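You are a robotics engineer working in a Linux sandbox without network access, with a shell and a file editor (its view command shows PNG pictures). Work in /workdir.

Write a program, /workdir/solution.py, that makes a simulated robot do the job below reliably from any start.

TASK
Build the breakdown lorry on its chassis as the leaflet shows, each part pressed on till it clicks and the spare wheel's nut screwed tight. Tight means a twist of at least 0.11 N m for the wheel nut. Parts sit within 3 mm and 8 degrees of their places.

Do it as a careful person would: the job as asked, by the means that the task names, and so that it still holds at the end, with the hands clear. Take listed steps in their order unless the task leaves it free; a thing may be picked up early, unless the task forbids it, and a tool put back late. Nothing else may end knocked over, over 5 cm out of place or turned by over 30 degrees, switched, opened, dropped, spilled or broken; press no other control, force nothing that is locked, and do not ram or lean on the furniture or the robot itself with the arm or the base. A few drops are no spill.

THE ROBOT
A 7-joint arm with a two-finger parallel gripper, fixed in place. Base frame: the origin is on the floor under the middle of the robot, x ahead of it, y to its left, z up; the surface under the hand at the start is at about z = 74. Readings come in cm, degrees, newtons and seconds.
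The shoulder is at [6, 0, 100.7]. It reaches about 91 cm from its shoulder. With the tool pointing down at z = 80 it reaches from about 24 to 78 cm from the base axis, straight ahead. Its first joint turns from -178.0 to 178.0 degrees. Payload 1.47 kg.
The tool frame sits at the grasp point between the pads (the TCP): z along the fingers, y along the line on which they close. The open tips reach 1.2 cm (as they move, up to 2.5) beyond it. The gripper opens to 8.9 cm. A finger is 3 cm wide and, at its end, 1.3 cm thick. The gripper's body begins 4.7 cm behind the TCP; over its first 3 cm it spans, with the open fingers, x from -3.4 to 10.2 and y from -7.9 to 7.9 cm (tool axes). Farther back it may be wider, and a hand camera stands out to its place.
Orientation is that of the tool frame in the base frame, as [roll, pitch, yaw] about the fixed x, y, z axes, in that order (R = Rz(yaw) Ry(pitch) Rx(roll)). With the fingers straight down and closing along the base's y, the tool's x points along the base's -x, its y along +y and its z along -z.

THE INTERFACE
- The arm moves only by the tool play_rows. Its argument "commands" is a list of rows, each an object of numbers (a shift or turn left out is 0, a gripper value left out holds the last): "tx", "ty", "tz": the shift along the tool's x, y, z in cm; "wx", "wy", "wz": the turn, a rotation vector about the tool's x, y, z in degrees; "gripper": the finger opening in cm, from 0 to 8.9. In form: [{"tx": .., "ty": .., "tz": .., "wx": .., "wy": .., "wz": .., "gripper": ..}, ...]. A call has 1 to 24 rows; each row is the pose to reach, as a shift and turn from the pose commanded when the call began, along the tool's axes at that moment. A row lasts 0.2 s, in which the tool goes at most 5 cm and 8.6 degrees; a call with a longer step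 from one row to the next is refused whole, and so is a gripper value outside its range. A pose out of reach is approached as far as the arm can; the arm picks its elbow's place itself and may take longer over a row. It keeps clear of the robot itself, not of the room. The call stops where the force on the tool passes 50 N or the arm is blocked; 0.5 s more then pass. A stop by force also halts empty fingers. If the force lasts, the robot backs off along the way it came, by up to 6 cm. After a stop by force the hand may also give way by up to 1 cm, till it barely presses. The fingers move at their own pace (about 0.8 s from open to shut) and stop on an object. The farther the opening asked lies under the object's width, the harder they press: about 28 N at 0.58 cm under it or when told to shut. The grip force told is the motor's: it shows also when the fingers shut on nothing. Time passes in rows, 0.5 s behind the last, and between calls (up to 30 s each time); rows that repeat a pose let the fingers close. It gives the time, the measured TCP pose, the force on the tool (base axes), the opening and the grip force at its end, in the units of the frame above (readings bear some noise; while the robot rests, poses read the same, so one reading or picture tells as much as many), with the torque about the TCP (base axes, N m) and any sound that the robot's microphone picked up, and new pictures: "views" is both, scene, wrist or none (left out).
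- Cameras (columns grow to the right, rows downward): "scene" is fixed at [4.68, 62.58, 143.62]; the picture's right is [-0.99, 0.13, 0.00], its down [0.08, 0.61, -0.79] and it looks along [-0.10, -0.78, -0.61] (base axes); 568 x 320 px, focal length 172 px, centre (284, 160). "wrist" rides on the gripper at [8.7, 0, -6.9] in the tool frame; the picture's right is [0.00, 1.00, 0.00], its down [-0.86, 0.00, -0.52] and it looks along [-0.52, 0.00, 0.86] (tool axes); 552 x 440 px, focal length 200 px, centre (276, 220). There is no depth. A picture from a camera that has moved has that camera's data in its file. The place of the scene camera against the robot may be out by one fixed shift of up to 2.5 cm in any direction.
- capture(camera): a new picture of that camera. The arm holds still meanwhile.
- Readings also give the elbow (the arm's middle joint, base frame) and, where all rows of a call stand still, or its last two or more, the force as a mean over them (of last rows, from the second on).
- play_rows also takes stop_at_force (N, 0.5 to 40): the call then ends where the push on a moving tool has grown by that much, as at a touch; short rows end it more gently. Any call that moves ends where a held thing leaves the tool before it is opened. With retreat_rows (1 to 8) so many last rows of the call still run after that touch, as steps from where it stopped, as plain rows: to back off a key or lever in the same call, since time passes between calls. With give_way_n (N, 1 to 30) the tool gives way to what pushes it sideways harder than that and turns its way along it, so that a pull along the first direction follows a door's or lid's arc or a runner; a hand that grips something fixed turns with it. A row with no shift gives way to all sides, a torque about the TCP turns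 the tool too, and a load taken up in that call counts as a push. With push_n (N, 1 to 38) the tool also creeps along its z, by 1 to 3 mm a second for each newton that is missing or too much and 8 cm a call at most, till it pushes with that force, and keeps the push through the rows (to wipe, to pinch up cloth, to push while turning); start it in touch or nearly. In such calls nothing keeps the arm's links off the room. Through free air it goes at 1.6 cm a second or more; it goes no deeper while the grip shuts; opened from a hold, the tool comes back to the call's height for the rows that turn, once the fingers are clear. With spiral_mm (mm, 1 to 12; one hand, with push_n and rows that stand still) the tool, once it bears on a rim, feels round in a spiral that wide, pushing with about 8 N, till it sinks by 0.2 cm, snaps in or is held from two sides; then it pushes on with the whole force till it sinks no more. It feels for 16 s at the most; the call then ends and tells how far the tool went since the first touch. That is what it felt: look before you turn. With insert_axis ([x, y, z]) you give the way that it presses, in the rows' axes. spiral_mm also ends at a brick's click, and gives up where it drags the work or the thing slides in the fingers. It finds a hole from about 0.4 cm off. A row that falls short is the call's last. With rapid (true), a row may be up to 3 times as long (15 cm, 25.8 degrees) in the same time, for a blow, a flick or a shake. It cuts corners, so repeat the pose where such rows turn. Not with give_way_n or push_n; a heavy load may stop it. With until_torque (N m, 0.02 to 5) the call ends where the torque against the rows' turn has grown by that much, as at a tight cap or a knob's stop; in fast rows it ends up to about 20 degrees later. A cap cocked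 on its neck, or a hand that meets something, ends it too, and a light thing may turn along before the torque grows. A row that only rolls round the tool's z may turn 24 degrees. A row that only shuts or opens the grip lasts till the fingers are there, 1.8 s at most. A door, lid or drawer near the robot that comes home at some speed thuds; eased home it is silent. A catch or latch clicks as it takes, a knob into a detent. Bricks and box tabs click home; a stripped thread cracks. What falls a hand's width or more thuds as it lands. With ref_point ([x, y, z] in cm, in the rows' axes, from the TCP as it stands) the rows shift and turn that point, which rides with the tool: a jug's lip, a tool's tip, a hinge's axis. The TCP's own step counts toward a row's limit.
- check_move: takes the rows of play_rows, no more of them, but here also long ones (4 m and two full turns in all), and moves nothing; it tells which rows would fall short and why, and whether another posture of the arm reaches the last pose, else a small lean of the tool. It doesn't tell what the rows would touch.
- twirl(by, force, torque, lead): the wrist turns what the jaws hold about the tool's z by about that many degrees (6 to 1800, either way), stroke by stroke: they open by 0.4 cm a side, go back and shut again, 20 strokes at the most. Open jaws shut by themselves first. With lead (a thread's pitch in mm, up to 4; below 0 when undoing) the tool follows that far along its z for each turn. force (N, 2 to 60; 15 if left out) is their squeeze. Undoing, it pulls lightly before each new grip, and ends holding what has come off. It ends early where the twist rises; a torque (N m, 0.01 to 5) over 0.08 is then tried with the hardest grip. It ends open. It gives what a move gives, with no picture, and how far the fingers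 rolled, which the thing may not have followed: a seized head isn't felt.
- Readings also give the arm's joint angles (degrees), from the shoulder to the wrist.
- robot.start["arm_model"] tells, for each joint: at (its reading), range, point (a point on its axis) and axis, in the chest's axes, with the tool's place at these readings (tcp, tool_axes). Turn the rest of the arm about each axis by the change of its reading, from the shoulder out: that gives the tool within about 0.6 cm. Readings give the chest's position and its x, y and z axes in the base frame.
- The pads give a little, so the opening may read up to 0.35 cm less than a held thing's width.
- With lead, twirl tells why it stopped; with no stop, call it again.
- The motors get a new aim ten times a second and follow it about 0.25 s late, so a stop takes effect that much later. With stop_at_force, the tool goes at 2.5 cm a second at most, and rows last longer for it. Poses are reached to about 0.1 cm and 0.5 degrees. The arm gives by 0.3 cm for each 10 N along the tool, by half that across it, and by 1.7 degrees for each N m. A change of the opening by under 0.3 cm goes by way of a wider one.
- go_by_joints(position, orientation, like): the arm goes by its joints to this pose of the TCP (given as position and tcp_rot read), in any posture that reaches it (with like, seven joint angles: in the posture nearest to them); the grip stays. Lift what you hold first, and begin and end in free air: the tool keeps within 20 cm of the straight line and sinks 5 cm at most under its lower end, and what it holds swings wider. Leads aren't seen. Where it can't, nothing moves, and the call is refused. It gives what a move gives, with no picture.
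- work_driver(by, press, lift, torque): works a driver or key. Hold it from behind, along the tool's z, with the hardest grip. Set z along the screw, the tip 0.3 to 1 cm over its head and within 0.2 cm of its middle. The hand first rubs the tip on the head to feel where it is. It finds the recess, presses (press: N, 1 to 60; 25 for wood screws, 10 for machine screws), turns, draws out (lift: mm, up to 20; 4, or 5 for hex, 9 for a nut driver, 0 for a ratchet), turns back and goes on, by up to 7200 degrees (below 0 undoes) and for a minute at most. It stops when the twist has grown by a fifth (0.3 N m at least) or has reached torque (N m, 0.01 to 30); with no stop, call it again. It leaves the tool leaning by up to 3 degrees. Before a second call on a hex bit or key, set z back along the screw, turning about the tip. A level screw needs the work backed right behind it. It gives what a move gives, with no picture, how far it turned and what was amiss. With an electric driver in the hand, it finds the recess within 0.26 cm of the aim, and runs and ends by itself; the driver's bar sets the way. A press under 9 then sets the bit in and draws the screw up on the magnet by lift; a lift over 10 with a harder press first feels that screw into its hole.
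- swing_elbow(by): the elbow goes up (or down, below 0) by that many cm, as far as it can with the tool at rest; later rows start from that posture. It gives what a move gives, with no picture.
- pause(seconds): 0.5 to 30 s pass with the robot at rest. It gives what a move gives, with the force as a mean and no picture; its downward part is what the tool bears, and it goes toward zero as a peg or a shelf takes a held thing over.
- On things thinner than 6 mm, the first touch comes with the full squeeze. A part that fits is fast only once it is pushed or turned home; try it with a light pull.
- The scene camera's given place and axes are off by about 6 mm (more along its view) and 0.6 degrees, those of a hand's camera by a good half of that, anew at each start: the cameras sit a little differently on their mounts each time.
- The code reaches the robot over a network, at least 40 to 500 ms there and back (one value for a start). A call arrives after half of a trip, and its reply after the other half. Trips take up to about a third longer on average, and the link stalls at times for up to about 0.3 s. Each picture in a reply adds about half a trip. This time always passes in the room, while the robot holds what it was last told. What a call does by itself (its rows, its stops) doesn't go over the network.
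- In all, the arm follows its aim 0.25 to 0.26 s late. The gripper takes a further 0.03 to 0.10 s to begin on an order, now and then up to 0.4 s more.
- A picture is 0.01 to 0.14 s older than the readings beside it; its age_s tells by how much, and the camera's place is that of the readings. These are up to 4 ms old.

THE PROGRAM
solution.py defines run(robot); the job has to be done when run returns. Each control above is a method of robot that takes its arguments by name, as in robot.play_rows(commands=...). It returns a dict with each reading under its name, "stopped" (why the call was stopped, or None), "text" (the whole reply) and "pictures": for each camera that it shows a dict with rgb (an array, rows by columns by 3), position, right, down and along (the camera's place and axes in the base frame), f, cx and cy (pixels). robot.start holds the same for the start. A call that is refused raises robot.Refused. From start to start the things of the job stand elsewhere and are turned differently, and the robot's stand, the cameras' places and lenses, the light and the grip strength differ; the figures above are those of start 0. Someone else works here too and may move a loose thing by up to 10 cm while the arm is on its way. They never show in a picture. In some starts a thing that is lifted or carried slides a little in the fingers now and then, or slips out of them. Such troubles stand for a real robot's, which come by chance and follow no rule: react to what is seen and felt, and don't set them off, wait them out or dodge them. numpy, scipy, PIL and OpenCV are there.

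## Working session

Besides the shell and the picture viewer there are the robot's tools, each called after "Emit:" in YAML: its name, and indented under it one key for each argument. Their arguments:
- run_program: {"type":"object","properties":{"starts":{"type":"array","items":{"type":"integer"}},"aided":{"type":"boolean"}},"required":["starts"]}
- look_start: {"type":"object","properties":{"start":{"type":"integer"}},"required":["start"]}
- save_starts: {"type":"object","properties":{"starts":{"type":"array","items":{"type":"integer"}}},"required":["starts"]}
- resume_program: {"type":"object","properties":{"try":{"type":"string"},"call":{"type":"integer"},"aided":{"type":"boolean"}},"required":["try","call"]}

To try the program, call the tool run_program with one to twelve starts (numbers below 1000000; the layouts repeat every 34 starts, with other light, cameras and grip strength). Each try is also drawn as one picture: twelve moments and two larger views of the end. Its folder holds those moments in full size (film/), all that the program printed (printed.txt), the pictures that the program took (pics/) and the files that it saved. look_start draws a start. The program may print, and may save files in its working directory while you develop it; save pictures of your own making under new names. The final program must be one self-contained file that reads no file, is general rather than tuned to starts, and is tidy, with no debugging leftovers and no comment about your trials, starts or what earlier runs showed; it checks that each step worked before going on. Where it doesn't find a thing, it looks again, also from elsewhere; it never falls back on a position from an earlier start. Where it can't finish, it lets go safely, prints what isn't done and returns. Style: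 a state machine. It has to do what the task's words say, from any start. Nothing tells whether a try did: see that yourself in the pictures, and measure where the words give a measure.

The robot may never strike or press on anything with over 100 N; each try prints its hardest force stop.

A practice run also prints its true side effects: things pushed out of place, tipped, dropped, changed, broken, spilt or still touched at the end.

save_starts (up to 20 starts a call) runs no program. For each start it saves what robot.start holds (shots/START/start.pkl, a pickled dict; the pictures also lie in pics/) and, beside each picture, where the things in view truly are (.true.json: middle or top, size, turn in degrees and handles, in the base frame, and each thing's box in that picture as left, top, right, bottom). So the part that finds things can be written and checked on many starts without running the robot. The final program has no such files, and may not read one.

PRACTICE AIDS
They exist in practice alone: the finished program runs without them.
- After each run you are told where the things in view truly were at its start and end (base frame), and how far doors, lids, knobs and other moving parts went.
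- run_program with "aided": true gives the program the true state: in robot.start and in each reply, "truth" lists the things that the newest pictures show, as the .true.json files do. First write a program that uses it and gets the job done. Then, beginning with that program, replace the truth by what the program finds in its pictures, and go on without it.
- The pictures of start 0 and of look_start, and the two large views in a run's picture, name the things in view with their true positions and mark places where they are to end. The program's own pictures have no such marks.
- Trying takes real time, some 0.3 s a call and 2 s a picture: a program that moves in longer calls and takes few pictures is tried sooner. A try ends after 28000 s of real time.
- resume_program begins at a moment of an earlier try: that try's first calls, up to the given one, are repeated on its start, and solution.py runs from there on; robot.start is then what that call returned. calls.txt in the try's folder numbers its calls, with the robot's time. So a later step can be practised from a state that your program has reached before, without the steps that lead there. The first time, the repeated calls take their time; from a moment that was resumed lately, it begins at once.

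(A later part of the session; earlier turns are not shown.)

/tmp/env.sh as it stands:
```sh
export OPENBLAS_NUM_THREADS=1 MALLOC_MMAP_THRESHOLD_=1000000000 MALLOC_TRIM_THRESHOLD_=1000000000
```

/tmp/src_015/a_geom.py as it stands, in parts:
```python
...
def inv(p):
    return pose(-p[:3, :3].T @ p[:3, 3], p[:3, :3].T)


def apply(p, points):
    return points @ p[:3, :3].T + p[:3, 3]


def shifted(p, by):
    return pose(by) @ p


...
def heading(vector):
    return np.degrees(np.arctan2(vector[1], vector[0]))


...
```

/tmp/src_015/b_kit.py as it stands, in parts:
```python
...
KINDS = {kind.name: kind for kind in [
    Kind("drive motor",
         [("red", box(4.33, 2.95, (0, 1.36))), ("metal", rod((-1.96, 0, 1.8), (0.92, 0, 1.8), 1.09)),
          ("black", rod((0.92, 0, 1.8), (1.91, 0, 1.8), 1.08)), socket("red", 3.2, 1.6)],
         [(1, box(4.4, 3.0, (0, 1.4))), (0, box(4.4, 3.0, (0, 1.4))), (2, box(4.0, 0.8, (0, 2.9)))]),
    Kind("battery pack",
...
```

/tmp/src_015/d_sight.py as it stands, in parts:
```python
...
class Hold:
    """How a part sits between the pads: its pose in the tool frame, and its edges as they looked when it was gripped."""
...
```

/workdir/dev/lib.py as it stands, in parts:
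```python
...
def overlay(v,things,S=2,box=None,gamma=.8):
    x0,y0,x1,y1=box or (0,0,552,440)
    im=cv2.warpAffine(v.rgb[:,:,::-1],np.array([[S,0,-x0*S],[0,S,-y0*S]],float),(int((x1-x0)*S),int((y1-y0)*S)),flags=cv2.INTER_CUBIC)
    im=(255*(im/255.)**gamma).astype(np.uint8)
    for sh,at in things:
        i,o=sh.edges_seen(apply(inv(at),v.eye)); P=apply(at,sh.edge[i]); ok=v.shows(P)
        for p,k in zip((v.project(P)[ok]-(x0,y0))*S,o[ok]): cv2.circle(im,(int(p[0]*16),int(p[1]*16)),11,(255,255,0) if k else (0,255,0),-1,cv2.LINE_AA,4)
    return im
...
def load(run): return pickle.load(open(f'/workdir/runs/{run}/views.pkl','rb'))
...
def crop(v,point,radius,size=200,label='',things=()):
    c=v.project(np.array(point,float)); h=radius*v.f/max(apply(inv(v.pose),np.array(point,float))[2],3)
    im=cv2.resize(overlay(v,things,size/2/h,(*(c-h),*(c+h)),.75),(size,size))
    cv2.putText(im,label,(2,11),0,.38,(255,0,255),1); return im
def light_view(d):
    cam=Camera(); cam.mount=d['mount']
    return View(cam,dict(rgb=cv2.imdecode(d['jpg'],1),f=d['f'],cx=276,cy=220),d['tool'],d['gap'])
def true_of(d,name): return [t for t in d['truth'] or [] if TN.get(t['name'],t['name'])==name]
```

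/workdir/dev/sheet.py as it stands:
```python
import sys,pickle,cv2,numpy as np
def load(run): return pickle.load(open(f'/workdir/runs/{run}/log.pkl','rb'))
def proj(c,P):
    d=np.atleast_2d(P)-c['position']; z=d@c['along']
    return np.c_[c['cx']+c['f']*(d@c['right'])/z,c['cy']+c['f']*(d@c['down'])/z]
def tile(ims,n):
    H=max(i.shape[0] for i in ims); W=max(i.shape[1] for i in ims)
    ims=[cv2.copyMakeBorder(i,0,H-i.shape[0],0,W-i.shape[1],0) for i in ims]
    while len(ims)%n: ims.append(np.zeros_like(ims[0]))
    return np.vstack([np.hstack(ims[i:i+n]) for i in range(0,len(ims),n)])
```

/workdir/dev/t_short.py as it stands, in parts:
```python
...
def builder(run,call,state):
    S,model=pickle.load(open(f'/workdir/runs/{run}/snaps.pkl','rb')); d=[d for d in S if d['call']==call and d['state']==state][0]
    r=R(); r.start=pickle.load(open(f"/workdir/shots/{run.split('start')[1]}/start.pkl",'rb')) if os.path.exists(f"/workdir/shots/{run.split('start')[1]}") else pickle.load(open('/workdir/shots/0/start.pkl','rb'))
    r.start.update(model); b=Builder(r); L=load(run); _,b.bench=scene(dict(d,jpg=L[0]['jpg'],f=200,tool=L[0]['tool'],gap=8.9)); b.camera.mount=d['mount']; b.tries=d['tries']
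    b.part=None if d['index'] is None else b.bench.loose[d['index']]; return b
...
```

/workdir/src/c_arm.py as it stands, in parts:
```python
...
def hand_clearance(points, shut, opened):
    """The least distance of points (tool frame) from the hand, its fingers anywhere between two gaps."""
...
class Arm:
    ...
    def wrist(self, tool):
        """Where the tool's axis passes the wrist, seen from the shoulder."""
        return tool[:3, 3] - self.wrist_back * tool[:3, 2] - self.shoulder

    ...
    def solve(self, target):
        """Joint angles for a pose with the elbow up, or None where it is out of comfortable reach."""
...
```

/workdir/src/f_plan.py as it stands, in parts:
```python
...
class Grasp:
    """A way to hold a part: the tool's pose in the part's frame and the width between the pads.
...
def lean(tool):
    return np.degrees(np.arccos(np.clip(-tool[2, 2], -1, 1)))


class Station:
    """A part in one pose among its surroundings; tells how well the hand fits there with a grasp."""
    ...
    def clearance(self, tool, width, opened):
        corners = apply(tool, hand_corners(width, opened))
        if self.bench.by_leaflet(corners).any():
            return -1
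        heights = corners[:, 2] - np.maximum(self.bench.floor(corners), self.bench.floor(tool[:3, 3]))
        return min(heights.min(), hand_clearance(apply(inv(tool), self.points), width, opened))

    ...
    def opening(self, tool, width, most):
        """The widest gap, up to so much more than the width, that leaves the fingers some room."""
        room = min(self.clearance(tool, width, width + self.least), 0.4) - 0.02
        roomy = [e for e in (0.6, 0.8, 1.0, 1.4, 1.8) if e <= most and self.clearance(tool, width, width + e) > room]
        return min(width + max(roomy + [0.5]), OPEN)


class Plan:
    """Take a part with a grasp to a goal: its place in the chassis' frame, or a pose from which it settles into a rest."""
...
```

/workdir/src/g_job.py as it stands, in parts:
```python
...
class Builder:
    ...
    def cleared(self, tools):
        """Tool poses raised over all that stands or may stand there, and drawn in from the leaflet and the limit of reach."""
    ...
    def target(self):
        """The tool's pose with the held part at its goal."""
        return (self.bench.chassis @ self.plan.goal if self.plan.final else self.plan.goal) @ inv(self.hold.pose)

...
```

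```bash
cd /workdir; cat src/e_bench.py; cat dev/lib.py dev/show.py dev/t_ov.py dev/t_short.py
```

```text
# ----------------------------------------------------------------- the bench

CELL = 0.6
GRID = np.stack(np.meshgrid(np.arange(-20, 105, CELL), np.arange(-100, 100, CELL), [TABLE], indexing="ij"), -1)[:, :, 0]
SEEN, SURE = 0.45, 0.56
CLEAR_LEAD = 30


def cell_of(points):
    return tuple(np.clip(np.rint((points - GRID[0, 0])[:, :2] / CELL).astype(int), 0, np.array(GRID.shape[:2]) - 1).T)


class Part:
    """A loose part, with the verdict on its latest sighting."""

    def __init__(self, kind, at, score=0.0, weight=0.0):
        self.kind, self.at, self.score, self.weight = kind, at, score, weight

    @property
    def middle(self):
        return apply(self.at, self.kind.shape.middle)

    @property
    def body(self):
        return self.kind.shape, self.at

    def share_within(self, shape, at, skin):
        """How much of the part lies in a shape, or less than the skin outside it."""
        if np.linalg.norm(self.middle - apply(at, shape.middle)) > self.kind.shape.radius + shape.radius:
            return 0
        return (shape.depth(apply(inv(at) @ self.at, self.kind.shape.cloud[::3])) < skin).mean()

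    def overlaps(self, other):
        return max(a.share_within(b.kind.hull, b.at, 0.05) for a, b in ((self, other), (other, self))) > 0.15


def largest_patches(mask, least_area):
    """Convex outlines, in grid indices, of the patches of a mask; the largest comes first."""
    mask = cv2.morphologyEx(mask.astype(np.uint8), cv2.MORPH_OPEN, np.ones((3, 3), np.uint8))
    outlines = [cv2.convexHull(o) for o in cv2.findContours(mask, cv2.RETR_EXTERNAL, cv2.CHAIN_APPROX_SIMPLE)[0]]
    return sorted([o for o in outlines if cv2.contourArea(o) * CELL ** 2 > least_area], key=cv2.contourArea)[::-1]


class Bench:
    """What is known of the table: the trays, the chassis with what is mounted on it, and the loose parts."""

    def __init__(self):
        self.chassis = self.stand = self.table = None
        self.trays, self.loose, self.mirages, self.tried = [], [], [], []
        self.rebuild([])

    def rebuild(self, mounted):
        """Sets the (kind, place) pairs that the lorry consists of; the leaflet's other steps are left to do."""
        self.mounted = mounted
        self.built = Shape(chassis_solids() + [(colour, apply(at, corners)) for kind, at in mounted
                                               for colour, corners in kind.solids], 0.2)
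        self.steps_left = [(KINDS[name], pose(place)) for name, place in LEAFLET
                           if not any(kind.name == name and np.allclose(at[:3, 3], place) for kind, at in mounted)]

    def mount(self, part, place):
        """Counts a loose part to the lorry."""
        self.loose.remove(part)
        self.tried.clear()
        self.rebuild(self.mounted + [(part.kind, place)])

    def dismiss(self, part):
        """Forgets a loose part, and is slower to believe in it there again."""
        self.loose.remove(part)
        self.mirages.append((part.kind, part.middle))

    # ---- what stands where

    def lorry(self):
        return [] if self.chassis is None else [(self.built, self.chassis), (UNDERCARRIAGE, self.chassis)]

    def bodies(self, but=None):
        return self.lorry() + self.trays + [part.body for part in self.loose if part is not but]

    def points_near(self, point, reach, but=None):
        """Points on everything that stands within reach of a point, seen from above."""
        clouds = [apply(at, shape.cloud) for shape, at in self.bodies(but)
                  if np.hypot(*(apply(at, shape.middle) - point)[:2]) < reach + shape.radius]
        points = np.vstack(clouds + [np.zeros((0, 3))])
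        return points[np.hypot(*(points - point)[:, :2].T) < reach]

    def relief(self, reach, but=None):
        """For each cell of the grid, the highest top within reach."""
        tops = np.full(GRID.shape[:2], TABLE, np.float32)
        points = self.points_near(GRID[0, 0], np.inf, but)
        np.maximum.at(tops, cell_of(points), points[:, 2])
        return cv2.dilate(tops, cv2.getStructuringElement(cv2.MORPH_ELLIPSE, (2 * round(reach / CELL) + 1,) * 2))

    def floor(self, points):
        on_tray = np.zeros(points.shape[:-1], bool)
        for rim, at in self.trays:
            on_tray |= (np.abs(apply(inv(at), points)[..., :2]) < rim.high[:2] - 0.4).all(-1)
        return TABLE + TRAY_FLOOR * on_tray

    def by_leaflet(self, points):
        """The leaflet stands behind the place where the lorry was first seen."""
        if self.stand is None:
            return np.zeros(points.shape[:-1], bool)
        local = apply(inv(self.stand), points)
        behind = -np.sign(inv(self.stand)[1, 3]) * local[..., 1]
        return (behind > 19 + 0.25 * (points[..., 2] - TABLE)) & (np.abs(local[..., 0]) < 30) & (points[..., 2] < 103)

    def free_spots(self, part):
        """A few places within easy reach where a part can be put down well clear of everything else."""
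        free = self.table & ~self.by_leaflet(GRID) & (self.relief(0, part) <= TABLE)
        room = cv2.distanceTransform(free.astype(np.uint8), cv2.DIST_L2, 5) * CELL
        merit = np.minimum(room, 11) - 0.4 * np.maximum(np.abs(np.linalg.norm(GRID[..., :2], axis=2) - 56) - 8, 0)
        merit -= 0.02 * np.linalg.norm(GRID - part.middle, axis=2) + 99 * (room < part.kind.shape.radius + 1.5)
        spots = []
        while len(spots) < 3 and merit.max() > -20:
            spot = GRID.reshape(-1, 3)[merit.argmax()]
            spots.append(np.r_[spot[:2], self.floor(spot)])
            merit[np.linalg.norm(GRID - spot, axis=2) < 12] = -99
        return spots

    # ---- reading the pictures

    def plan_view(self, views, layer, height=0.0, bodies=()):
        """A layer of the pictures laid on the table and averaged; zero where none of them shows it."""
        total, weight = np.zeros(GRID.shape[:2]), np.full(GRID.shape[:2], 1e-12)
        for view in views:
            pixels = view.project(GRID + height * Z)
            share = view.pick(view.free > view.cover(bodies), pixels) / ((GRID - view.eye) ** 2).sum(2) ** 2
            total, weight = total + share * view.pick(layer(view), pixels), weight + share
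        return total / weight

    def find_table(self, views):
        green, neutral = COLOURS.index("tray"), COLOURS.index("table")
        patches = largest_patches(self.plan_view(views, lambda view: view.bare) > 0.4, 1000)
        if not patches:
            return False
        top = cv2.fillConvexPoly(np.zeros(GRID.shape[:2], np.uint8), patches[0], 1)
        self.table = cv2.erode(top, np.ones((5, 5))) > 0
        greenness = self.plan_view(views, lambda view: view.paints[green] - view.paints[neutral], 0.8, self.lorry())
        self.trays = []
        for outline in largest_patches((greenness > 0) & self.table, 200):
            (column, row), size, angle = cv2.minAreaRect(outline)
            centre = GRID[0, 0] + CELL * np.array([row, column, 0])
            self.trays.append((tray_rim(*CELL * (np.array(size) + 1) / 2), pose(centre, rot(Z * (90 - angle)))))
        return True

    def sights(self, views, cells, bodies):
        """Each view with its clear pixels and the cells for which it is among the three nearest."""
        clear = [view.free > view.cover(bodies) for view in views]
        distance = np.array([np.where(view.pick(mask, view.project(cells + Z)), np.linalg.norm(cells - view.eye, axis=1), np.inf)
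                             for view, mask in zip(views, clear)])
        chosen = (distance <= np.sort(distance, axis=0)[min(2, len(views) - 1)]) & (distance < 65)
        return [(view, mask, np.flatnonzero(mine)) for view, mask, mine in zip(views, clear, chosen) if mine.any()]

    @staticmethod
    def best_views(views, shape, at, others=(), reach=65, least=0.3):
        """The three views that show a shape best, from within reach and by no less than a share of it."""
        points, rated = apply(at, shape.skin[::len(shape.skin) // 30]), []
        for view in views:
            distance = np.linalg.norm(view.eye - apply(at, shape.middle))
            share = view.shows(points, others).mean() if distance < reach else 0
            rated += [(distance / share ** 2, view)] if share > least else []
        return [view for _, view in sorted(rated, key=lambda pair: pair[0])[:3]]

    def find_chassis(self, views):
        inner = cv2.erode(self.table.astype(np.uint8), np.ones((15, 15), np.uint8)) > 0
        dark = self.plan_view(views, lambda view: view.paints[COLOURS.index("black")], 3)
        cells = GRID[::2, ::2][(inner & (cv2.blur(dark, (45, 45)) > 0.06))[::2, ::2]] + DECK_HEIGHT * Z
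        if not len(cells):
            return False
        attitudes, found = [spin(Z, yaw) for yaw in range(0, 180, 4)], []
        for at in likely_poses(self.sights(views, cells, []), CHASSIS_OUTLINE, attitudes, cells, 3):
            near = self.best_views(views, self.built, at)
            for turn in (0, 180):
                guess = snap_to(near, self.built, at @ spin(Z, turn), twist_grid((1.2, 1.2, 0, 0, 0, 3)))
                guess = fit(near, self.built, guess, stiffness((1, 1, 0.001, 0.01, 0.01, 3)))[0]
                found.append((judge(near, self.built, guess)[0] + judge(near, CHASSIS_OUTLINE, guess)[0], guess))
        self.chassis = max(found, key=lambda pair: pair[0])[1] if found else None
        return bool(found)

    def busy(self, views, bodies):
        """The cells of the table on which all the pictures show something that is not yet accounted for."""
        def layer(view):
            return cv2.dilate(np.maximum(1.5 * np.abs(view.grain), 1 - 2 * view.bare).clip(0, 1), np.ones((5, 5)))

        local = np.abs(apply(inv(self.chassis), GRID)[..., :2])
        under_lorry = (local < (13, 6.8)).all(2) | (local < (15.3, 4)).all(2)
        return (self.plan_view(views, layer, 1.0, bodies) > 0.6) & self.table & ~self.by_leaflet(GRID) & ~under_lorry

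    @staticmethod
    def verdict(views, kind, at, others):
        score, weight = judge(views, kind.shape, at, others)
        return Part(kind, at, score ** 0.8 * stands_out(views, kind.shape, at, others) ** 0.2, weight)

    def sighting(self, views, kind, at, others):
        """A part fitted near a rough pose by sliding and turning it on its floor."""
        if not views:
            return Part(kind, at)
        at = snap_to(views, kind.shape, at, twist_grid((0.5, 0.5, 0, 0, 0, 9), 5), others, 6)
        at = fit(views, kind.shape, at, stiffness((1, 1, 0.003, 0.02, 0.02, 5)), others, (3, 2, 1.5))[0]
        return self.verdict(views, kind, at, others)

    def leaning(self, views, part, others):
        """A part fitted freely, since it may lean on something."""
        shape, at = part.kind.shape, part.at
        for spans, reach in (((0.8, 0.8, 0.8, 18, 18, 9), 14), ((0.3, 0.3, 0.3, 7, 7, 4), 7)):
            twists = twist_grid(spans, 5)
            twists[:, :3] += np.cross(np.radians(twists[:, 3:]), at[:3, 3] - apply(at, shape.middle))
            at = snap_to(views, shape, at, twists, others, reach)
        at = fit(views, shape, at, stiffness((1, 1, 1, 8, 8, 5)), others, (4, 3, 2, 1.5, 1.5))[0]
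        sunk = apply(at, shape.vertices)[:, 2].min() < TABLE - 0.3
        return Part(part.kind, at) if sunk else self.verdict(views, part.kind, at, others)

    def candidates(self, views, kinds, toppled, cells, masks, bodies):
        """Sightings of some kinds on some cells, upright only or lying anyhow; pixels under the masks are left out."""
        sights, found = self.sights(views, cells, masks), []
        for kind in sorted(set(kinds), key=lambda kind: kind.name):
            tinted = np.zeros(len(cells))
            for view, _, mine in sights:
                tint = cv2.dilate(view.paints[kind.paints].astype(np.float32).max(0), np.ones((9, 9)))
                tinted[mine] += view.pick(tint, view.project(cells[mine] + Z))
            keep = tinted > 0.4
            if not keep.any():
                continue
            kept = [(view, clear, (np.cumsum(keep) - 1)[mine[keep[mine]]]) for view, clear, mine in sights if keep[mine].any()]
            step = 10 if kind.shape.radius > 4 else 15
            attitudes = [spin(Z, yaw) @ rest for rest in (kind.rests if toppled else kind.rests[:1])
                         for yaw in range(0, 360 // kind.turns if abs(rest[2, 2]) > 0.99 else 360, step)]
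            for at in likely_poses(kept, kind.shape, attitudes, cells[keep], 3 + 2 * kinds.count(kind) + 3 * toppled):
                found.append(self.sighting(self.best_views(views, kind.shape, at, bodies), kind, at, bodies))
        return found

    def has_room(self, part):
        fixed = any(part.share_within(shape, at, -0.1) > 0.1 for shape, at in self.lorry() + self.trays)
        return not fixed and not any(part.overlaps(other) for other in self.loose)

    def accept(self, found, least):
        """Takes the best sightings of missing kinds for loose parts."""
        for part in sorted(found, key=lambda part: -part.score):
            misled = any(kind is part.kind and np.linalg.norm(part.middle - spot) < 2 for kind, spot in self.mirages)
            if part.score > least + 0.1 * misled and part.kind in self.missing() and self.has_room(part):
                self.loose.append(part)

    def find_parts(self, views, least):
        """Looks on the table for the missing parts: first for upright ones, then for ones that lie or lean anyhow."""
        found = []
        for toppled in (False, True):
            if self.missing():
                cells = GRID[self.busy(views, self.bodies())]
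                cells[:, 2] = self.floor(cells)
                found += self.candidates(views, self.missing(), toppled, cells, self.bodies(), self.bodies())
                self.accept(found, least if toppled else SURE)
        self.try_leaning(views, found, least)

    def find_on_lorry(self, views):
        over = (np.abs(apply(inv(self.chassis), GRID)[..., :2]) < (16, 6)).all(2)
        cells = np.vstack([np.c_[GRID[over][:, :2], self.relief(reach)[over]] for reach in (0.6, 1.8)])
        found = self.candidates(views, self.missing(), True, cells[cells[:, 2] > TABLE + 3], [], self.bodies())
        self.accept(found, SURE)
        self.try_leaning(views, found, SEEN + 0.05)

    def try_leaning(self, views, found, least):
        hopeful = [part for part in found if part.kind in self.missing() and part.score > 0.25
                   and not any(part.overlaps(other) for other in self.loose)]
        hopeful = sorted(hopeful, key=lambda part: -part.score)[:4]
        others = self.bodies()
        self.accept([self.leaning(self.best_views(views, *part.body, others), part, others) for part in hopeful], least + 0.05)

    def missing(self):
        """The kinds that the leaflet still asks for and that are not among the loose parts."""
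        kinds = [kind for kind, _ in self.steps_left]
        for part in self.loose:
            kinds.remove(part.kind)
        return kinds

    def review(self, views, least, wanted=None):
        """Checks the loose parts that the pictures should show, and looks for those that are missing."""
        for part in list(self.loose):
            others = self.bodies(but=part)
            if near := self.best_views(views, *part.body, others, 40, 0.7):
                sighting = self.sighting(near, part.kind, part.at, others)
                if sighting.score < (max(SEEN - 0.05, part.score - 0.25) if part is wanted else SEEN - 0.1):
                    self.loose.remove(part)
                elif sighting.score > SURE and np.linalg.norm(sighting.middle - part.middle) > 0.3:
                    part.at = sighting.at
        self.find_parts(views, least)

    def study(self, views, part, thorough):
        """Settles which way round a part lies, and how, from close pictures. Returns how clear the choice was."""
        kind, others = part.kind, self.bodies(but=part)
        floor, lowest = self.floor(part.middle), apply(part.at, kind.shape.vertices)[:, 2].min()
        floor = floor if lowest < floor + 1.5 else lowest
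        cells = GRID[np.linalg.norm((GRID - part.middle)[..., :2], axis=2) < 2.2] + Z * (floor - TABLE)
        starts = [part.at] + [found.at for found in self.candidates(views, [kind], True, cells, others, others)]
        rivals = [self.sighting(views, kind, at, others) for at in starts]
        best = max(rivals, key=lambda rival: rival.weight)
        rivals += [self.sighting(views, kind, kind.standing(attitude, best.middle, floor), others)
                   for attitude in kind.look_alikes(best.at)]
        rivals.sort(key=lambda rival: -rival.weight)
        for flat in rivals[:6 if thorough or rivals[0].score < SURE else 1]:
            free = self.leaning(views, flat, others)
            if between(free.at[2, :3], flat.at[2, :3]) > 5 or abs(free.middle[2] - flat.middle[2]) > 0.25:
                free.weight -= 10 + 0.05 * abs(free.weight)
                rivals.append(free)
        for rival in rivals:
            rival.weight += 15 * (rival.at[2, 2] > 0.99)
        rivals = sorted(rivals, key=lambda rival: -rival.weight)
        twin = min(kind.twins, key=lambda twin: apart(rivals[0].at @ twin, part.at)[1])
        part.at, part.score = rivals[0].at @ twin, rivals[0].score
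        return rivals[0].weight - max((rival.weight for rival in rivals if not kind.same(rival.at, part.at)), default=-np.inf)

    def shows_mounted(self, views, part, place):
        """The score of a part at a place on the lorry."""
        return judge(views, part.kind.shape, self.chassis @ place, self.bodies(but=part))[0]

    def still_mounted(self, views):
        """The mounted parts that the pictures show in their places, or cannot show."""
        bodies, kept = [(kind.shape, self.chassis @ place) for kind, place in self.mounted], []
        for body, pair in zip(bodies, self.mounted):
            others = [other for other in bodies if other is not body]
            hidden = sum(Edges(view, *body, 1.5, others).size.sum() for view in views) < 50 * len(views)
            kept += [pair] if hidden or judge(views, *body, others)[0] > 0.42 else []
        return kept

    def track_chassis(self, views, others):
        """Follows the small shifts of the chassis, which stands loose on the table. Returns whether it is seen."""
        others, prior, fits = others + self.bodies()[2:], stiffness((0.3, 0.3, 0.001, 0.001, 0.001, 0.5)), []
        for twists, reach in ((twist_grid((0.3, 0.3, 0, 0, 0, 0.8), 5), 8), (twist_grid((1.2, 1.2, 0, 0, 0, 3), 13), 20)):
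            at = snap_to(views, self.built, self.chassis, twists, others, reach)
            fits.append(fit(views, self.built, at, prior, others, (3, 2, 1.5, 1.5)))
            if fits[-1][1] > 0.5:
                break
        at, share = max(fits, key=lambda pair: pair[1])
        if share > 0.38:
            self.chassis = at
        return share > 0.38
import sys,glob,pickle,time,os
sys.path.insert(0,'/workdir/dev')
from sheet import tile
for _f in sorted(glob.glob('/workdir/src/[a-y]_*.py')): exec(compile(open(_f).read(),_f,'exec'))
np.set_printoptions(precision=2,suppress=True,linewidth=190)
TN={'lorry seat':'seat','lorry cab':'cab','front bumper':'bumper','lorry bonnet':'bonnet'}
OX={'dashboard':-.36,'bumper':.15,'bonnet':.07,'crane jib':-1.3}
def toolof(r): return pose(r['position'],Rotation.from_euler('xyz',r['tcp_rot'],degrees=True).as_matrix())
def mkview(cam,r): return View(cam,r['pictures']['wrist'],toolof(r),r['finger_gap'])
def truepose(t):
    n=TN.get(t['name'],t['name']); R=rot(Z*t['yaw'])
    if n=='lorry chassis': return pose((*t['centre'][:2],80.6),R)
    return pose(np.array([*t['centre'][:2],t['foot_top_z'][0]])+R@(X*OX.get(n,0)),R)
def truths(L):
    T={}
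    for _,r in L:
        for t in r.get('truth',[]): T[(t['name'],tuple(np.round(t['centre'])))]=t
    return list(T.values())
def datasets():
    for f in sorted(glob.glob('/workdir/runs/00[89]_*/log.pkl'),key=lambda f:int(f.split('start')[1].split('/')[0])):
        yield int(f.split('start')[1].split('/')[0]),pickle.load(open(f,'rb'))
def overlay(v,things,S=2,box=None,gamma=.8):
    x0,y0,x1,y1=box or (0,0,552,440)
    im=cv2.warpAffine(v.rgb[:,:,::-1],np.array([[S,0,-x0*S],[0,S,-y0*S]],float),(int((x1-x0)*S),int((y1-y0)*S)),flags=cv2.INTER_CUBIC)
    im=(255*(im/255.)**gamma).astype(np.uint8)
    for sh,at in things:
        i,o=sh.edges_seen(apply(inv(at),v.eye)); P=apply(at,sh.edge[i]); ok=v.shows(P)
        for p,k in zip((v.project(P)[ok]-(x0,y0))*S,o[ok]): cv2.circle(im,(int(p[0]*16),int(p[1]*16)),11,(255,255,0) if k else (0,255,0),-1,cv2.LINE_AA,4)
    return im
def zoom(v,things,size=240,pad=10):
    sh,at=things[0]; uv=v.project(apply(at,sh.vertices)); c=(uv.min(0)+uv.max(0))/2; h=(uv.max(0)-uv.min(0)).max()/2+pad
    return cv2.resize(overlay(v,things,size/2/h,(*(c-h),*(c+h))),(size,size))
import zlib
def load(run): return pickle.load(open(f'/workdir/runs/{run}/views.pkl','rb'))
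def scene(d):
    cam=Camera(); cam.mount=d['mount']
    v=View(cam,dict(rgb=cv2.imdecode(d['jpg'],1),f=d['f'],cx=276,cy=220),d['tool'],d['gap'])
    B=Bench(); B.stand=B.chassis=d['chassis']; B.trays=[(tray_rim(*h[:2]),a) for h,a in d['trays']]
    if d.get('table'): B.table=np.unpackbits(np.frombuffer(zlib.decompress(d['table']),np.uint8))[:GRID[...,0].size].reshape(GRID.shape[:2])>0
    B.mounted=[(KINDS[n],p) for n,p in d['mounted'][:-1]]
    for n,p in d['mounted'][-1:]: B.loose=[Part(KINDS[n],p)]; B.mount(B.loose[0],p)
    B.loose=[Part(KINDS[n],a,s) for n,a,s in d['loose']]
    return v,B
def grid(ims,n):
    ims=list(ims); ims+=[ims[0]*0]*(-len(ims)%n)
    return np.vstack([np.hstack(ims[i:i+n]) for i in range(0,len(ims),n)])
def crop(v,point,radius,size=200,label='',things=()):
    c=v.project(np.array(point,float)); h=radius*v.f/max(apply(inv(v.pose),np.array(point,float))[2],3)
    im=cv2.resize(overlay(v,things,size/2/h,(*(c-h),*(c+h)),.75),(size,size))
    cv2.putText(im,label,(2,11),0,.38,(255,0,255),1); return im
def light_view(d):
    cam=Camera(); cam.mount=d['mount']
    return View(cam,dict(rgb=cv2.imdecode(d['jpg'],1),f=d['f'],cx=276,cy=220),d['tool'],d['gap'])
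def true_of(d,name): return [t for t in d['truth'] or [] if TN.get(t['name'],t['name'])==name]
# show.py kind ncol size run:lo-hi[:state] ...   crops round the true place
from lib import *
name=sys.argv[1]; ims=[]
for a in sys.argv[4:]:
    run,rng,*st=a.split(':'); lo,hi=map(int,rng.split('-'))
    for d in load(run):
        if lo<=d['call']<=hi and (not st or d['state'] in st):
            v=light_view(d)
            for t in true_of(d,name)[:1]:
                if v.shows(np.array([t['centre']],float))[0]: ims.append(crop(v,t['centre'],KINDS[name].shape.radius*1.15,int(sys.argv[3]),f"{run[9:]} {d['call']} t{t['tilt']} y{t['yaw']:.0f}"))
cv2.imwrite('/tmp/o.png',grid(ims,int(sys.argv[2])))
# t_ov.py kind size run:lo-hi[:states] ...  crops with and without the true outline
from lib import *
name=sys.argv[1]; k=KINDS[name]; S=int(sys.argv[2]); ims=[]
for a in sys.argv[3:]:
    run,rng,*st=a.split(':'); lo,hi=map(int,rng.split('-'))
    for d in load(run):
        if lo<=d['call']<=hi and (not st or d['state'] in st):
            v=light_view(d); T=true_of(d,name)
            if not T: continue
            t=min(T,key=lambda t:np.linalg.norm(t['centre']-d['part'][1][:3,3])); at=truepose(t)
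            ims.append(np.vstack([crop(v,t['centre'],k.shape.radius*1.05,S,f"{run[9:]} {d['call']} {d['state']}"),crop(v,t['centre'],k.shape.radius*1.05,S,'%.2f'%judge([v],k.shape,at)[0],[(k.shape,at)])]))
cv2.imwrite('/tmp/o.png',np.hstack(ims))
from lib import *
class R: pass
def builder(run,call,state):
    S,model=pickle.load(open(f'/workdir/runs/{run}/snaps.pkl','rb')); d=[d for d in S if d['call']==call and d['state']==state][0]
    r=R(); r.start=pickle.load(open(f"/workdir/shots/{run.split('start')[1]}/start.pkl",'rb')) if os.path.exists(f"/workdir/shots/{run.split('start')[1]}") else pickle.load(open('/workdir/shots/0/start.pkl','rb'))
    r.start.update(model); b=Builder(r); L=load(run); _,b.bench=scene(dict(d,jpg=L[0]['jpg'],f=200,tool=L[0]['tool'],gap=8.9)); b.camera.mount=d['mount']; b.tries=d['tries']
    b.part=None if d['index'] is None else b.bench.loose[d['index']]; return b
if __name__=='__main__':
  for run,call in (('012_start12',177),('012_start28',318)):
    b=builder(run,call,'locate'); arm=b.arm; bear=heading(b.part.middle-arm.shoulder)
    arm.pose=pose(arm.shoulder+rot(Z*bear)@(52,0,0),facing_down(bear)); arm.joints=arm.solve(arm.pose); print(b.part.middle,arm.limits.T)
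    def follow(path,gap=None,**o):
        for p in path[::3]+path[-1:]: print(p[:3,3],'%.1f'%np.linalg.norm(arm.wrist(p)),'lean %.0f'%lean(p),arm.solve(p))
        raise Blocked()
    arm.follow=follow
    try: b.look_aslant()
    except Blocked: pass
```

```bash
cd /workdir; . /tmp/env.sh; cd dev; cat > /tmp/q1.py <<'E'
from lib import *
from t_short import builder
# tray timeline in start 23
L=load('017_start23'); last=None
for d in L:
    for t in d['truth'] or []:
        if t['name']=='cab parts tray' and (t['centre'],t['yaw'])!=last: last=(t['centre'],t['yaw']); print(d['call'],d['state'],last)
S,_=pickle.load(open('/workdir/runs/017_start23/snaps.pkl','rb'))
d=[d for d in S if d['call']==172 and d['state']=='carry'][0]
b=builder('017_start23',172,'carry'); arm=b.arm
b.hold=Hold.__new__(Hold); b.hold.__dict__=d['hold']; b.plan=Plan(Grasp(d['plan'][0],d['plan'][1],0,*d['entry']),*d['plan'][2:]); arm.gap=1.6
T=shifted(b.target(),3*Z); C=b.cleared([T])[0]
print(T[:3,3],lean(T),T[:3,2],arm.solve(b.target()),arm.solve(T),arm.solve(shifted(T,4*Z)))
print(C[:3,3],arm.solve(C),arm.wrist(C),arm.limits.T)
for h in range(0,16,1): print(h,arm.solve(shifted(b.target(),h*Z)))
# stack timeline in start 27
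L=load('017_start27')
for d in L:
    if 300<=d['call']<=323: print(d['call'],d['state'],'tool yaw %.1f'%heading(d['tool'][:,0]),d['gap'],[(t['centre'],t['yaw'],t['tilt']) for t in true_of(d,'exhaust stack')])
ims=[]
for d in L:
    if d['call'] in (287,288,290,311,312,314) and d['state'] in('grip','align'):
        v=light_view(d); at=d['tool']@(d['held'] if d['held'] is not None else inv(d['plan'][0]))
        ims.append(np.vstack([crop(v,apply(at,Z*3),4.5,330,f"{d['call']} {d['state']}"),crop(v,apply(at,Z*1),2,330,'',[(KINDS['exhaust stack'].shape,at)])]))
cv2.imwrite('/tmp/o.png',np.hstack(ims))
E
PYTHONPATH=. python /tmp/q1.py
```

```text
Traceback (most recent call last):
  File "/tmp/q1.py", line 1, in <module>
    from lib import *
  File "/workdir/dev/lib.py", line 3, in <module>
    from sheet import tile
  File "/workdir/dev/sheet.py", line 1, in <module>
    import sys,pickle,cv2,numpy as np
ModuleNotFoundError: No module named 'cv2'
```

View /tmp/o.png

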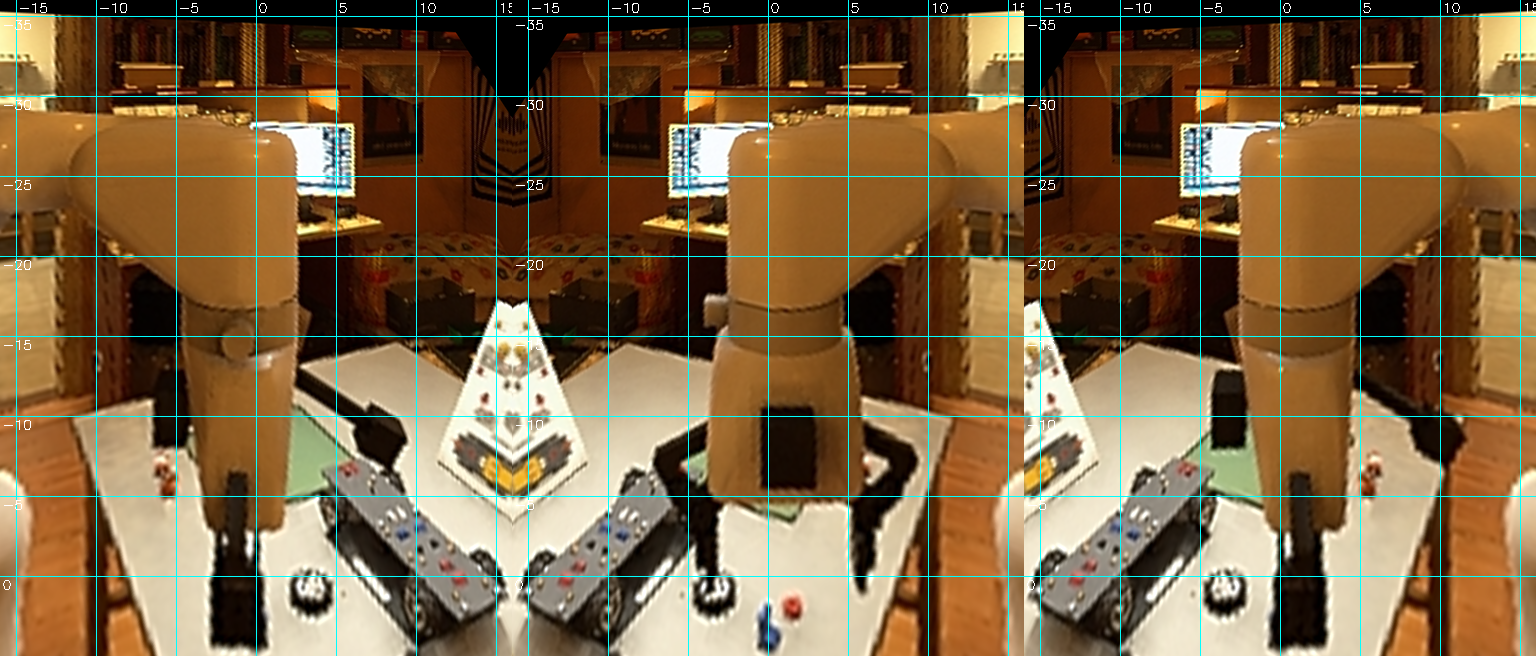

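```bash
cd /workdir; cat /tmp/env.sh; . /tmp/env.sh; cp /tmp/q1.py dev/q1.py; python dev/q1.py
```

```text
export OPENBLAS_NUM_THREADS=1 MALLOC_MMAP_THRESHOLD_=1000000000 MALLOC_TRIM_THRESHOLD_=1000000000
8 survey ([62.0, 34.0, 74.6], -90.0)
171 grip ([63.1, 33.8, 74.6], -88.0)
[45.6   9.62 80.56] 40.00000000000001 [ 0.56  0.32 -0.77] [ 16.3    7.21  -2.95 148.86 143.24  18.38  22.67] [ 18.91   1.25  -3.86 149.9  136.3   13.97  31.34] [ 22.45  -6.65  -4.47 151.85 121.85   8.57  48.29]
[45.6   9.62 86.92] None [25.87  1.68  5.11] [[-170. -111. -170.    2. -170.  -90. -170.]
 [ 170.  113.  170.  176.  170.  173.  170.]]
0 [ 16.3    7.21  -2.95 148.86 143.24  18.38  22.67]
1 [ 17.14   5.21  -3.27 149.2  141.19  16.9   25.28]
2 [ 18.02   3.22  -3.57 149.55 138.97  15.42  28.09]
3 [ 18.91   1.25  -3.86 149.9  136.3   13.97  31.34]
4 [ 19.84  -0.71  -4.12 150.28 133.36  12.54  34.88]
5 [ 20.77  -2.73  -4.32 150.74 130.05  11.11  38.84]
6 [ 21.59  -4.69  -4.39 151.24 126.06   9.8   43.45]
7 [ 22.45  -6.65  -4.47 151.85 121.85   8.57  48.29]
8 None
9 None
10 None
11 None
12 None
13 None
14 None
15 None
300 locate tool yaw -71.0 8.87 [([65.0, 2.0, 84.5], -90.0, 0), ([48.0, -25.5, 78.3], -90.0, 0)]
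302 locate tool yaw 48.5 8.87 [([65.0, 2.0, 84.5], -90.0, 0), ([48.0, -25.5, 78.3], -90.0, 0)]
305 approach tool yaw -89.9 3.21 [([65.0, 2.0, 84.5], -90.0, 0), ([48.0, -25.5, 78.3], -90.0, 0)]
311 grip tool yaw -89.9 1.41 [([65.0, 2.0, 84.5], -90.0, 0), ([48.0, -25.5, 78.3], -90.0, 0)]
314 align tool yaw -90.0 1.41 [([65.0, 2.0, 84.5], -90.0, 0), ([58.9, 2.1, 87.7], -82.0, 1)]
322 release tool yaw -90.4 2.78 [([65.0, 2.0, 84.5], -90.0, 0), ([59.0, 2.0, 84.5], -82.0, 0)]
323 locate tool yaw -79.5 8.89 [([65.0, 2.0, 84.5], -90.0, 0), ([59.0, 2.0, 84.5], -82.0, 0)]
```

View /tmp/o.png

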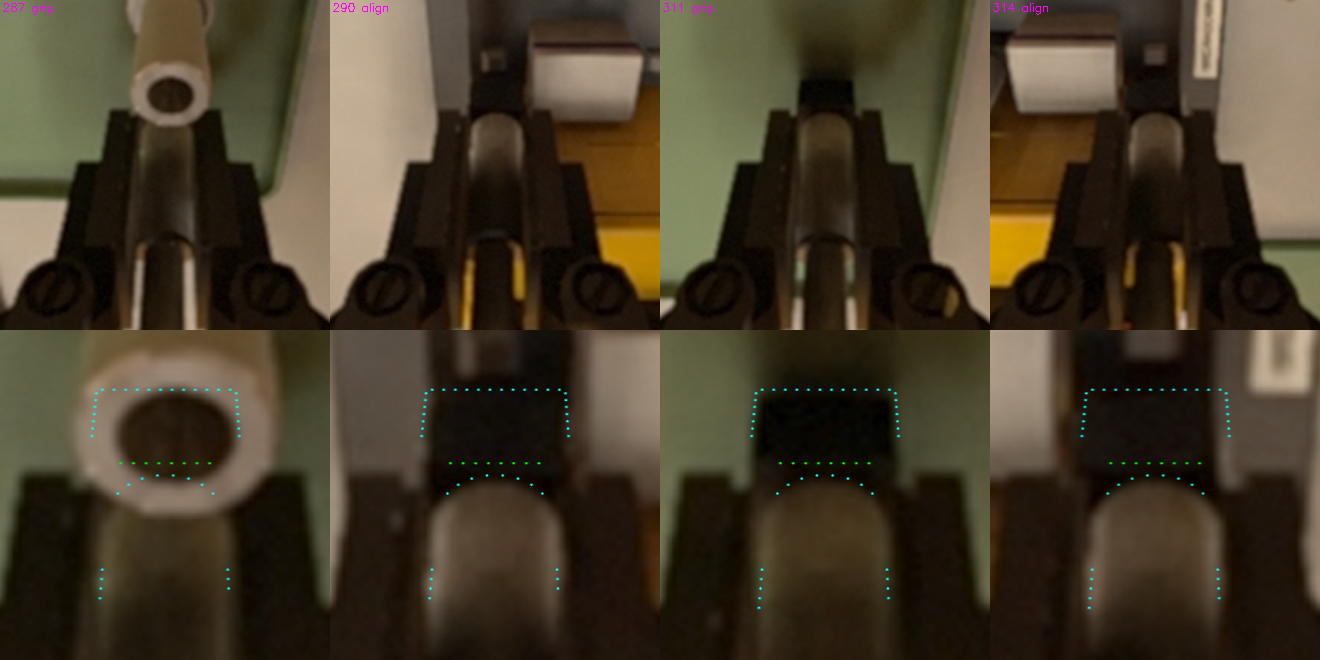

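```bash
cd /workdir; . /tmp/env.sh; cat > dev/q1.py <<'E'
from lib import *
from t_short import builder
run='017_start24'
S,_=pickle.load(open(f'/workdir/runs/{run}/snaps.pkl','rb'))
d=[d for d in S if d['call']==232 and d['state']=='approach'][0]
b=builder(run,232,'approach'); arm=b.arm; B=b.bench
tool=b.part.at@d['entry'][0]; print(tool.round(2), b.part.at[:3,3])
st=Station(arm,B,b.part.at,b.part); gap=st.opening(tool,1.6,1.8); print('gap',gap,st.clearance(tool,1.6,gap))
print([(r.high,a[:3,3],heading(a[:,0])) for r,a in B.trays])
for p in B.loose: print(p.kind.name,p.middle,heading(p.at[:,0]),hand_clearance(apply(inv(tool)@p.at,p.kind.shape.cloud),1.6,gap))
for r,a in B.trays: print('tray',hand_clearance(apply(inv(tool)@a,r.cloud),1.6,gap))
L=load(run); ims=[]
for e in L:
    if 230<=e['call']<=240:
        print(e['call'],e['state'],e['gap'],[(t['name'],t['centre'],t['yaw']) for t in e['truth'] if t['name'] in('crane parts tray','light bar','crane jib')])
        if e['state']=='approach': v=light_view(e); ims.append(overlay(v,[b.part.body]+B.trays+[p.body for p in B.loose],1.6))
cv2.imwrite('/tmp/o.png',np.hstack(ims))
E
python dev/q1.py; sed -n 234,238p runs/017_start24/calls.txt | cut -c1-300
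```

```text
[[  0.92  -0.39   0.    53.41]
 [ -0.39  -0.92  -0.   -37.79]
 [  0.     0.    -1.    77.25]
 [  0.     0.     0.     1.  ]] [ 54.89 -38.42  74.4 ]
gap 2.2 0.2176068816689029
[(array([12.9, 12.6,  1.2]), array([52. , 34.1, 74. ]), np.float64(0.0)), (array([12.9, 12.6,  1.2]), array([ 52. , -28.3,  74. ]), np.float64(0.0))]
crane jib [ 67.07 -40.87  77.93] 175.72604739741791 0.2777422891739379
crane post [ 34.83 -45.96  76.3 ] 8.397938847651183 7.959112793491525
light bar [ 54.89 -38.42  75.34] 66.96727528101538 0.04999999999999771
exhaust stack [ 43.   -25.52  78.31] -0.5162345626149993 7.189155430301572
exhaust stack [ 43.   -19.52  78.31] 85.11327421901086 9.138757367260663
tray 40.76373604948146
tray 0.21760688166890532
230 locate 8.82 [('crane jib', [67.1, -40.9, 77.9], 176.0), ('light bar', [54.9, -38.4, 75.3], 67.0), ('crane parts tray', [52.0, -28.0, 74.6], -90.0)]
232 locate 8.82 [('crane jib', [67.1, -40.9, 77.9], 176.0), ('light bar', [54.9, -38.4, 75.3], 67.0), ('crane parts tray', [52.0, -28.0, 74.6], -90.0)]
234 approach 2.22 [('crane jib', [67.1, -40.9, 77.9], 176.0), ('light bar', [54.9, -38.4, 75.3], 67.0), ('crane parts tray', [52.0, -28.0, 74.6], -90.0)]
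238 locate 8.86 [('crane jib', [67.1, -40.9, 77.9], 176.0), ('light bar', [54.9, -38.4, 75.3], 67.0), ('crane parts tray', [52.0, -28.0, 74.6], -90.0)]
240 locate 8.86 [('crane jib', [67.1, -40.9, 77.9], 176.0), ('light bar', [54.9, -38.4, 75.3], 67.0), ('crane parts tray', [52.0, -28.0, 74.6], -90.0)]
234 849.3 s play_rows
235 851.3 s play_rows
236 854.4 s play_rows
237 857.2 s play_rows
238 861.4 s play_rows
```

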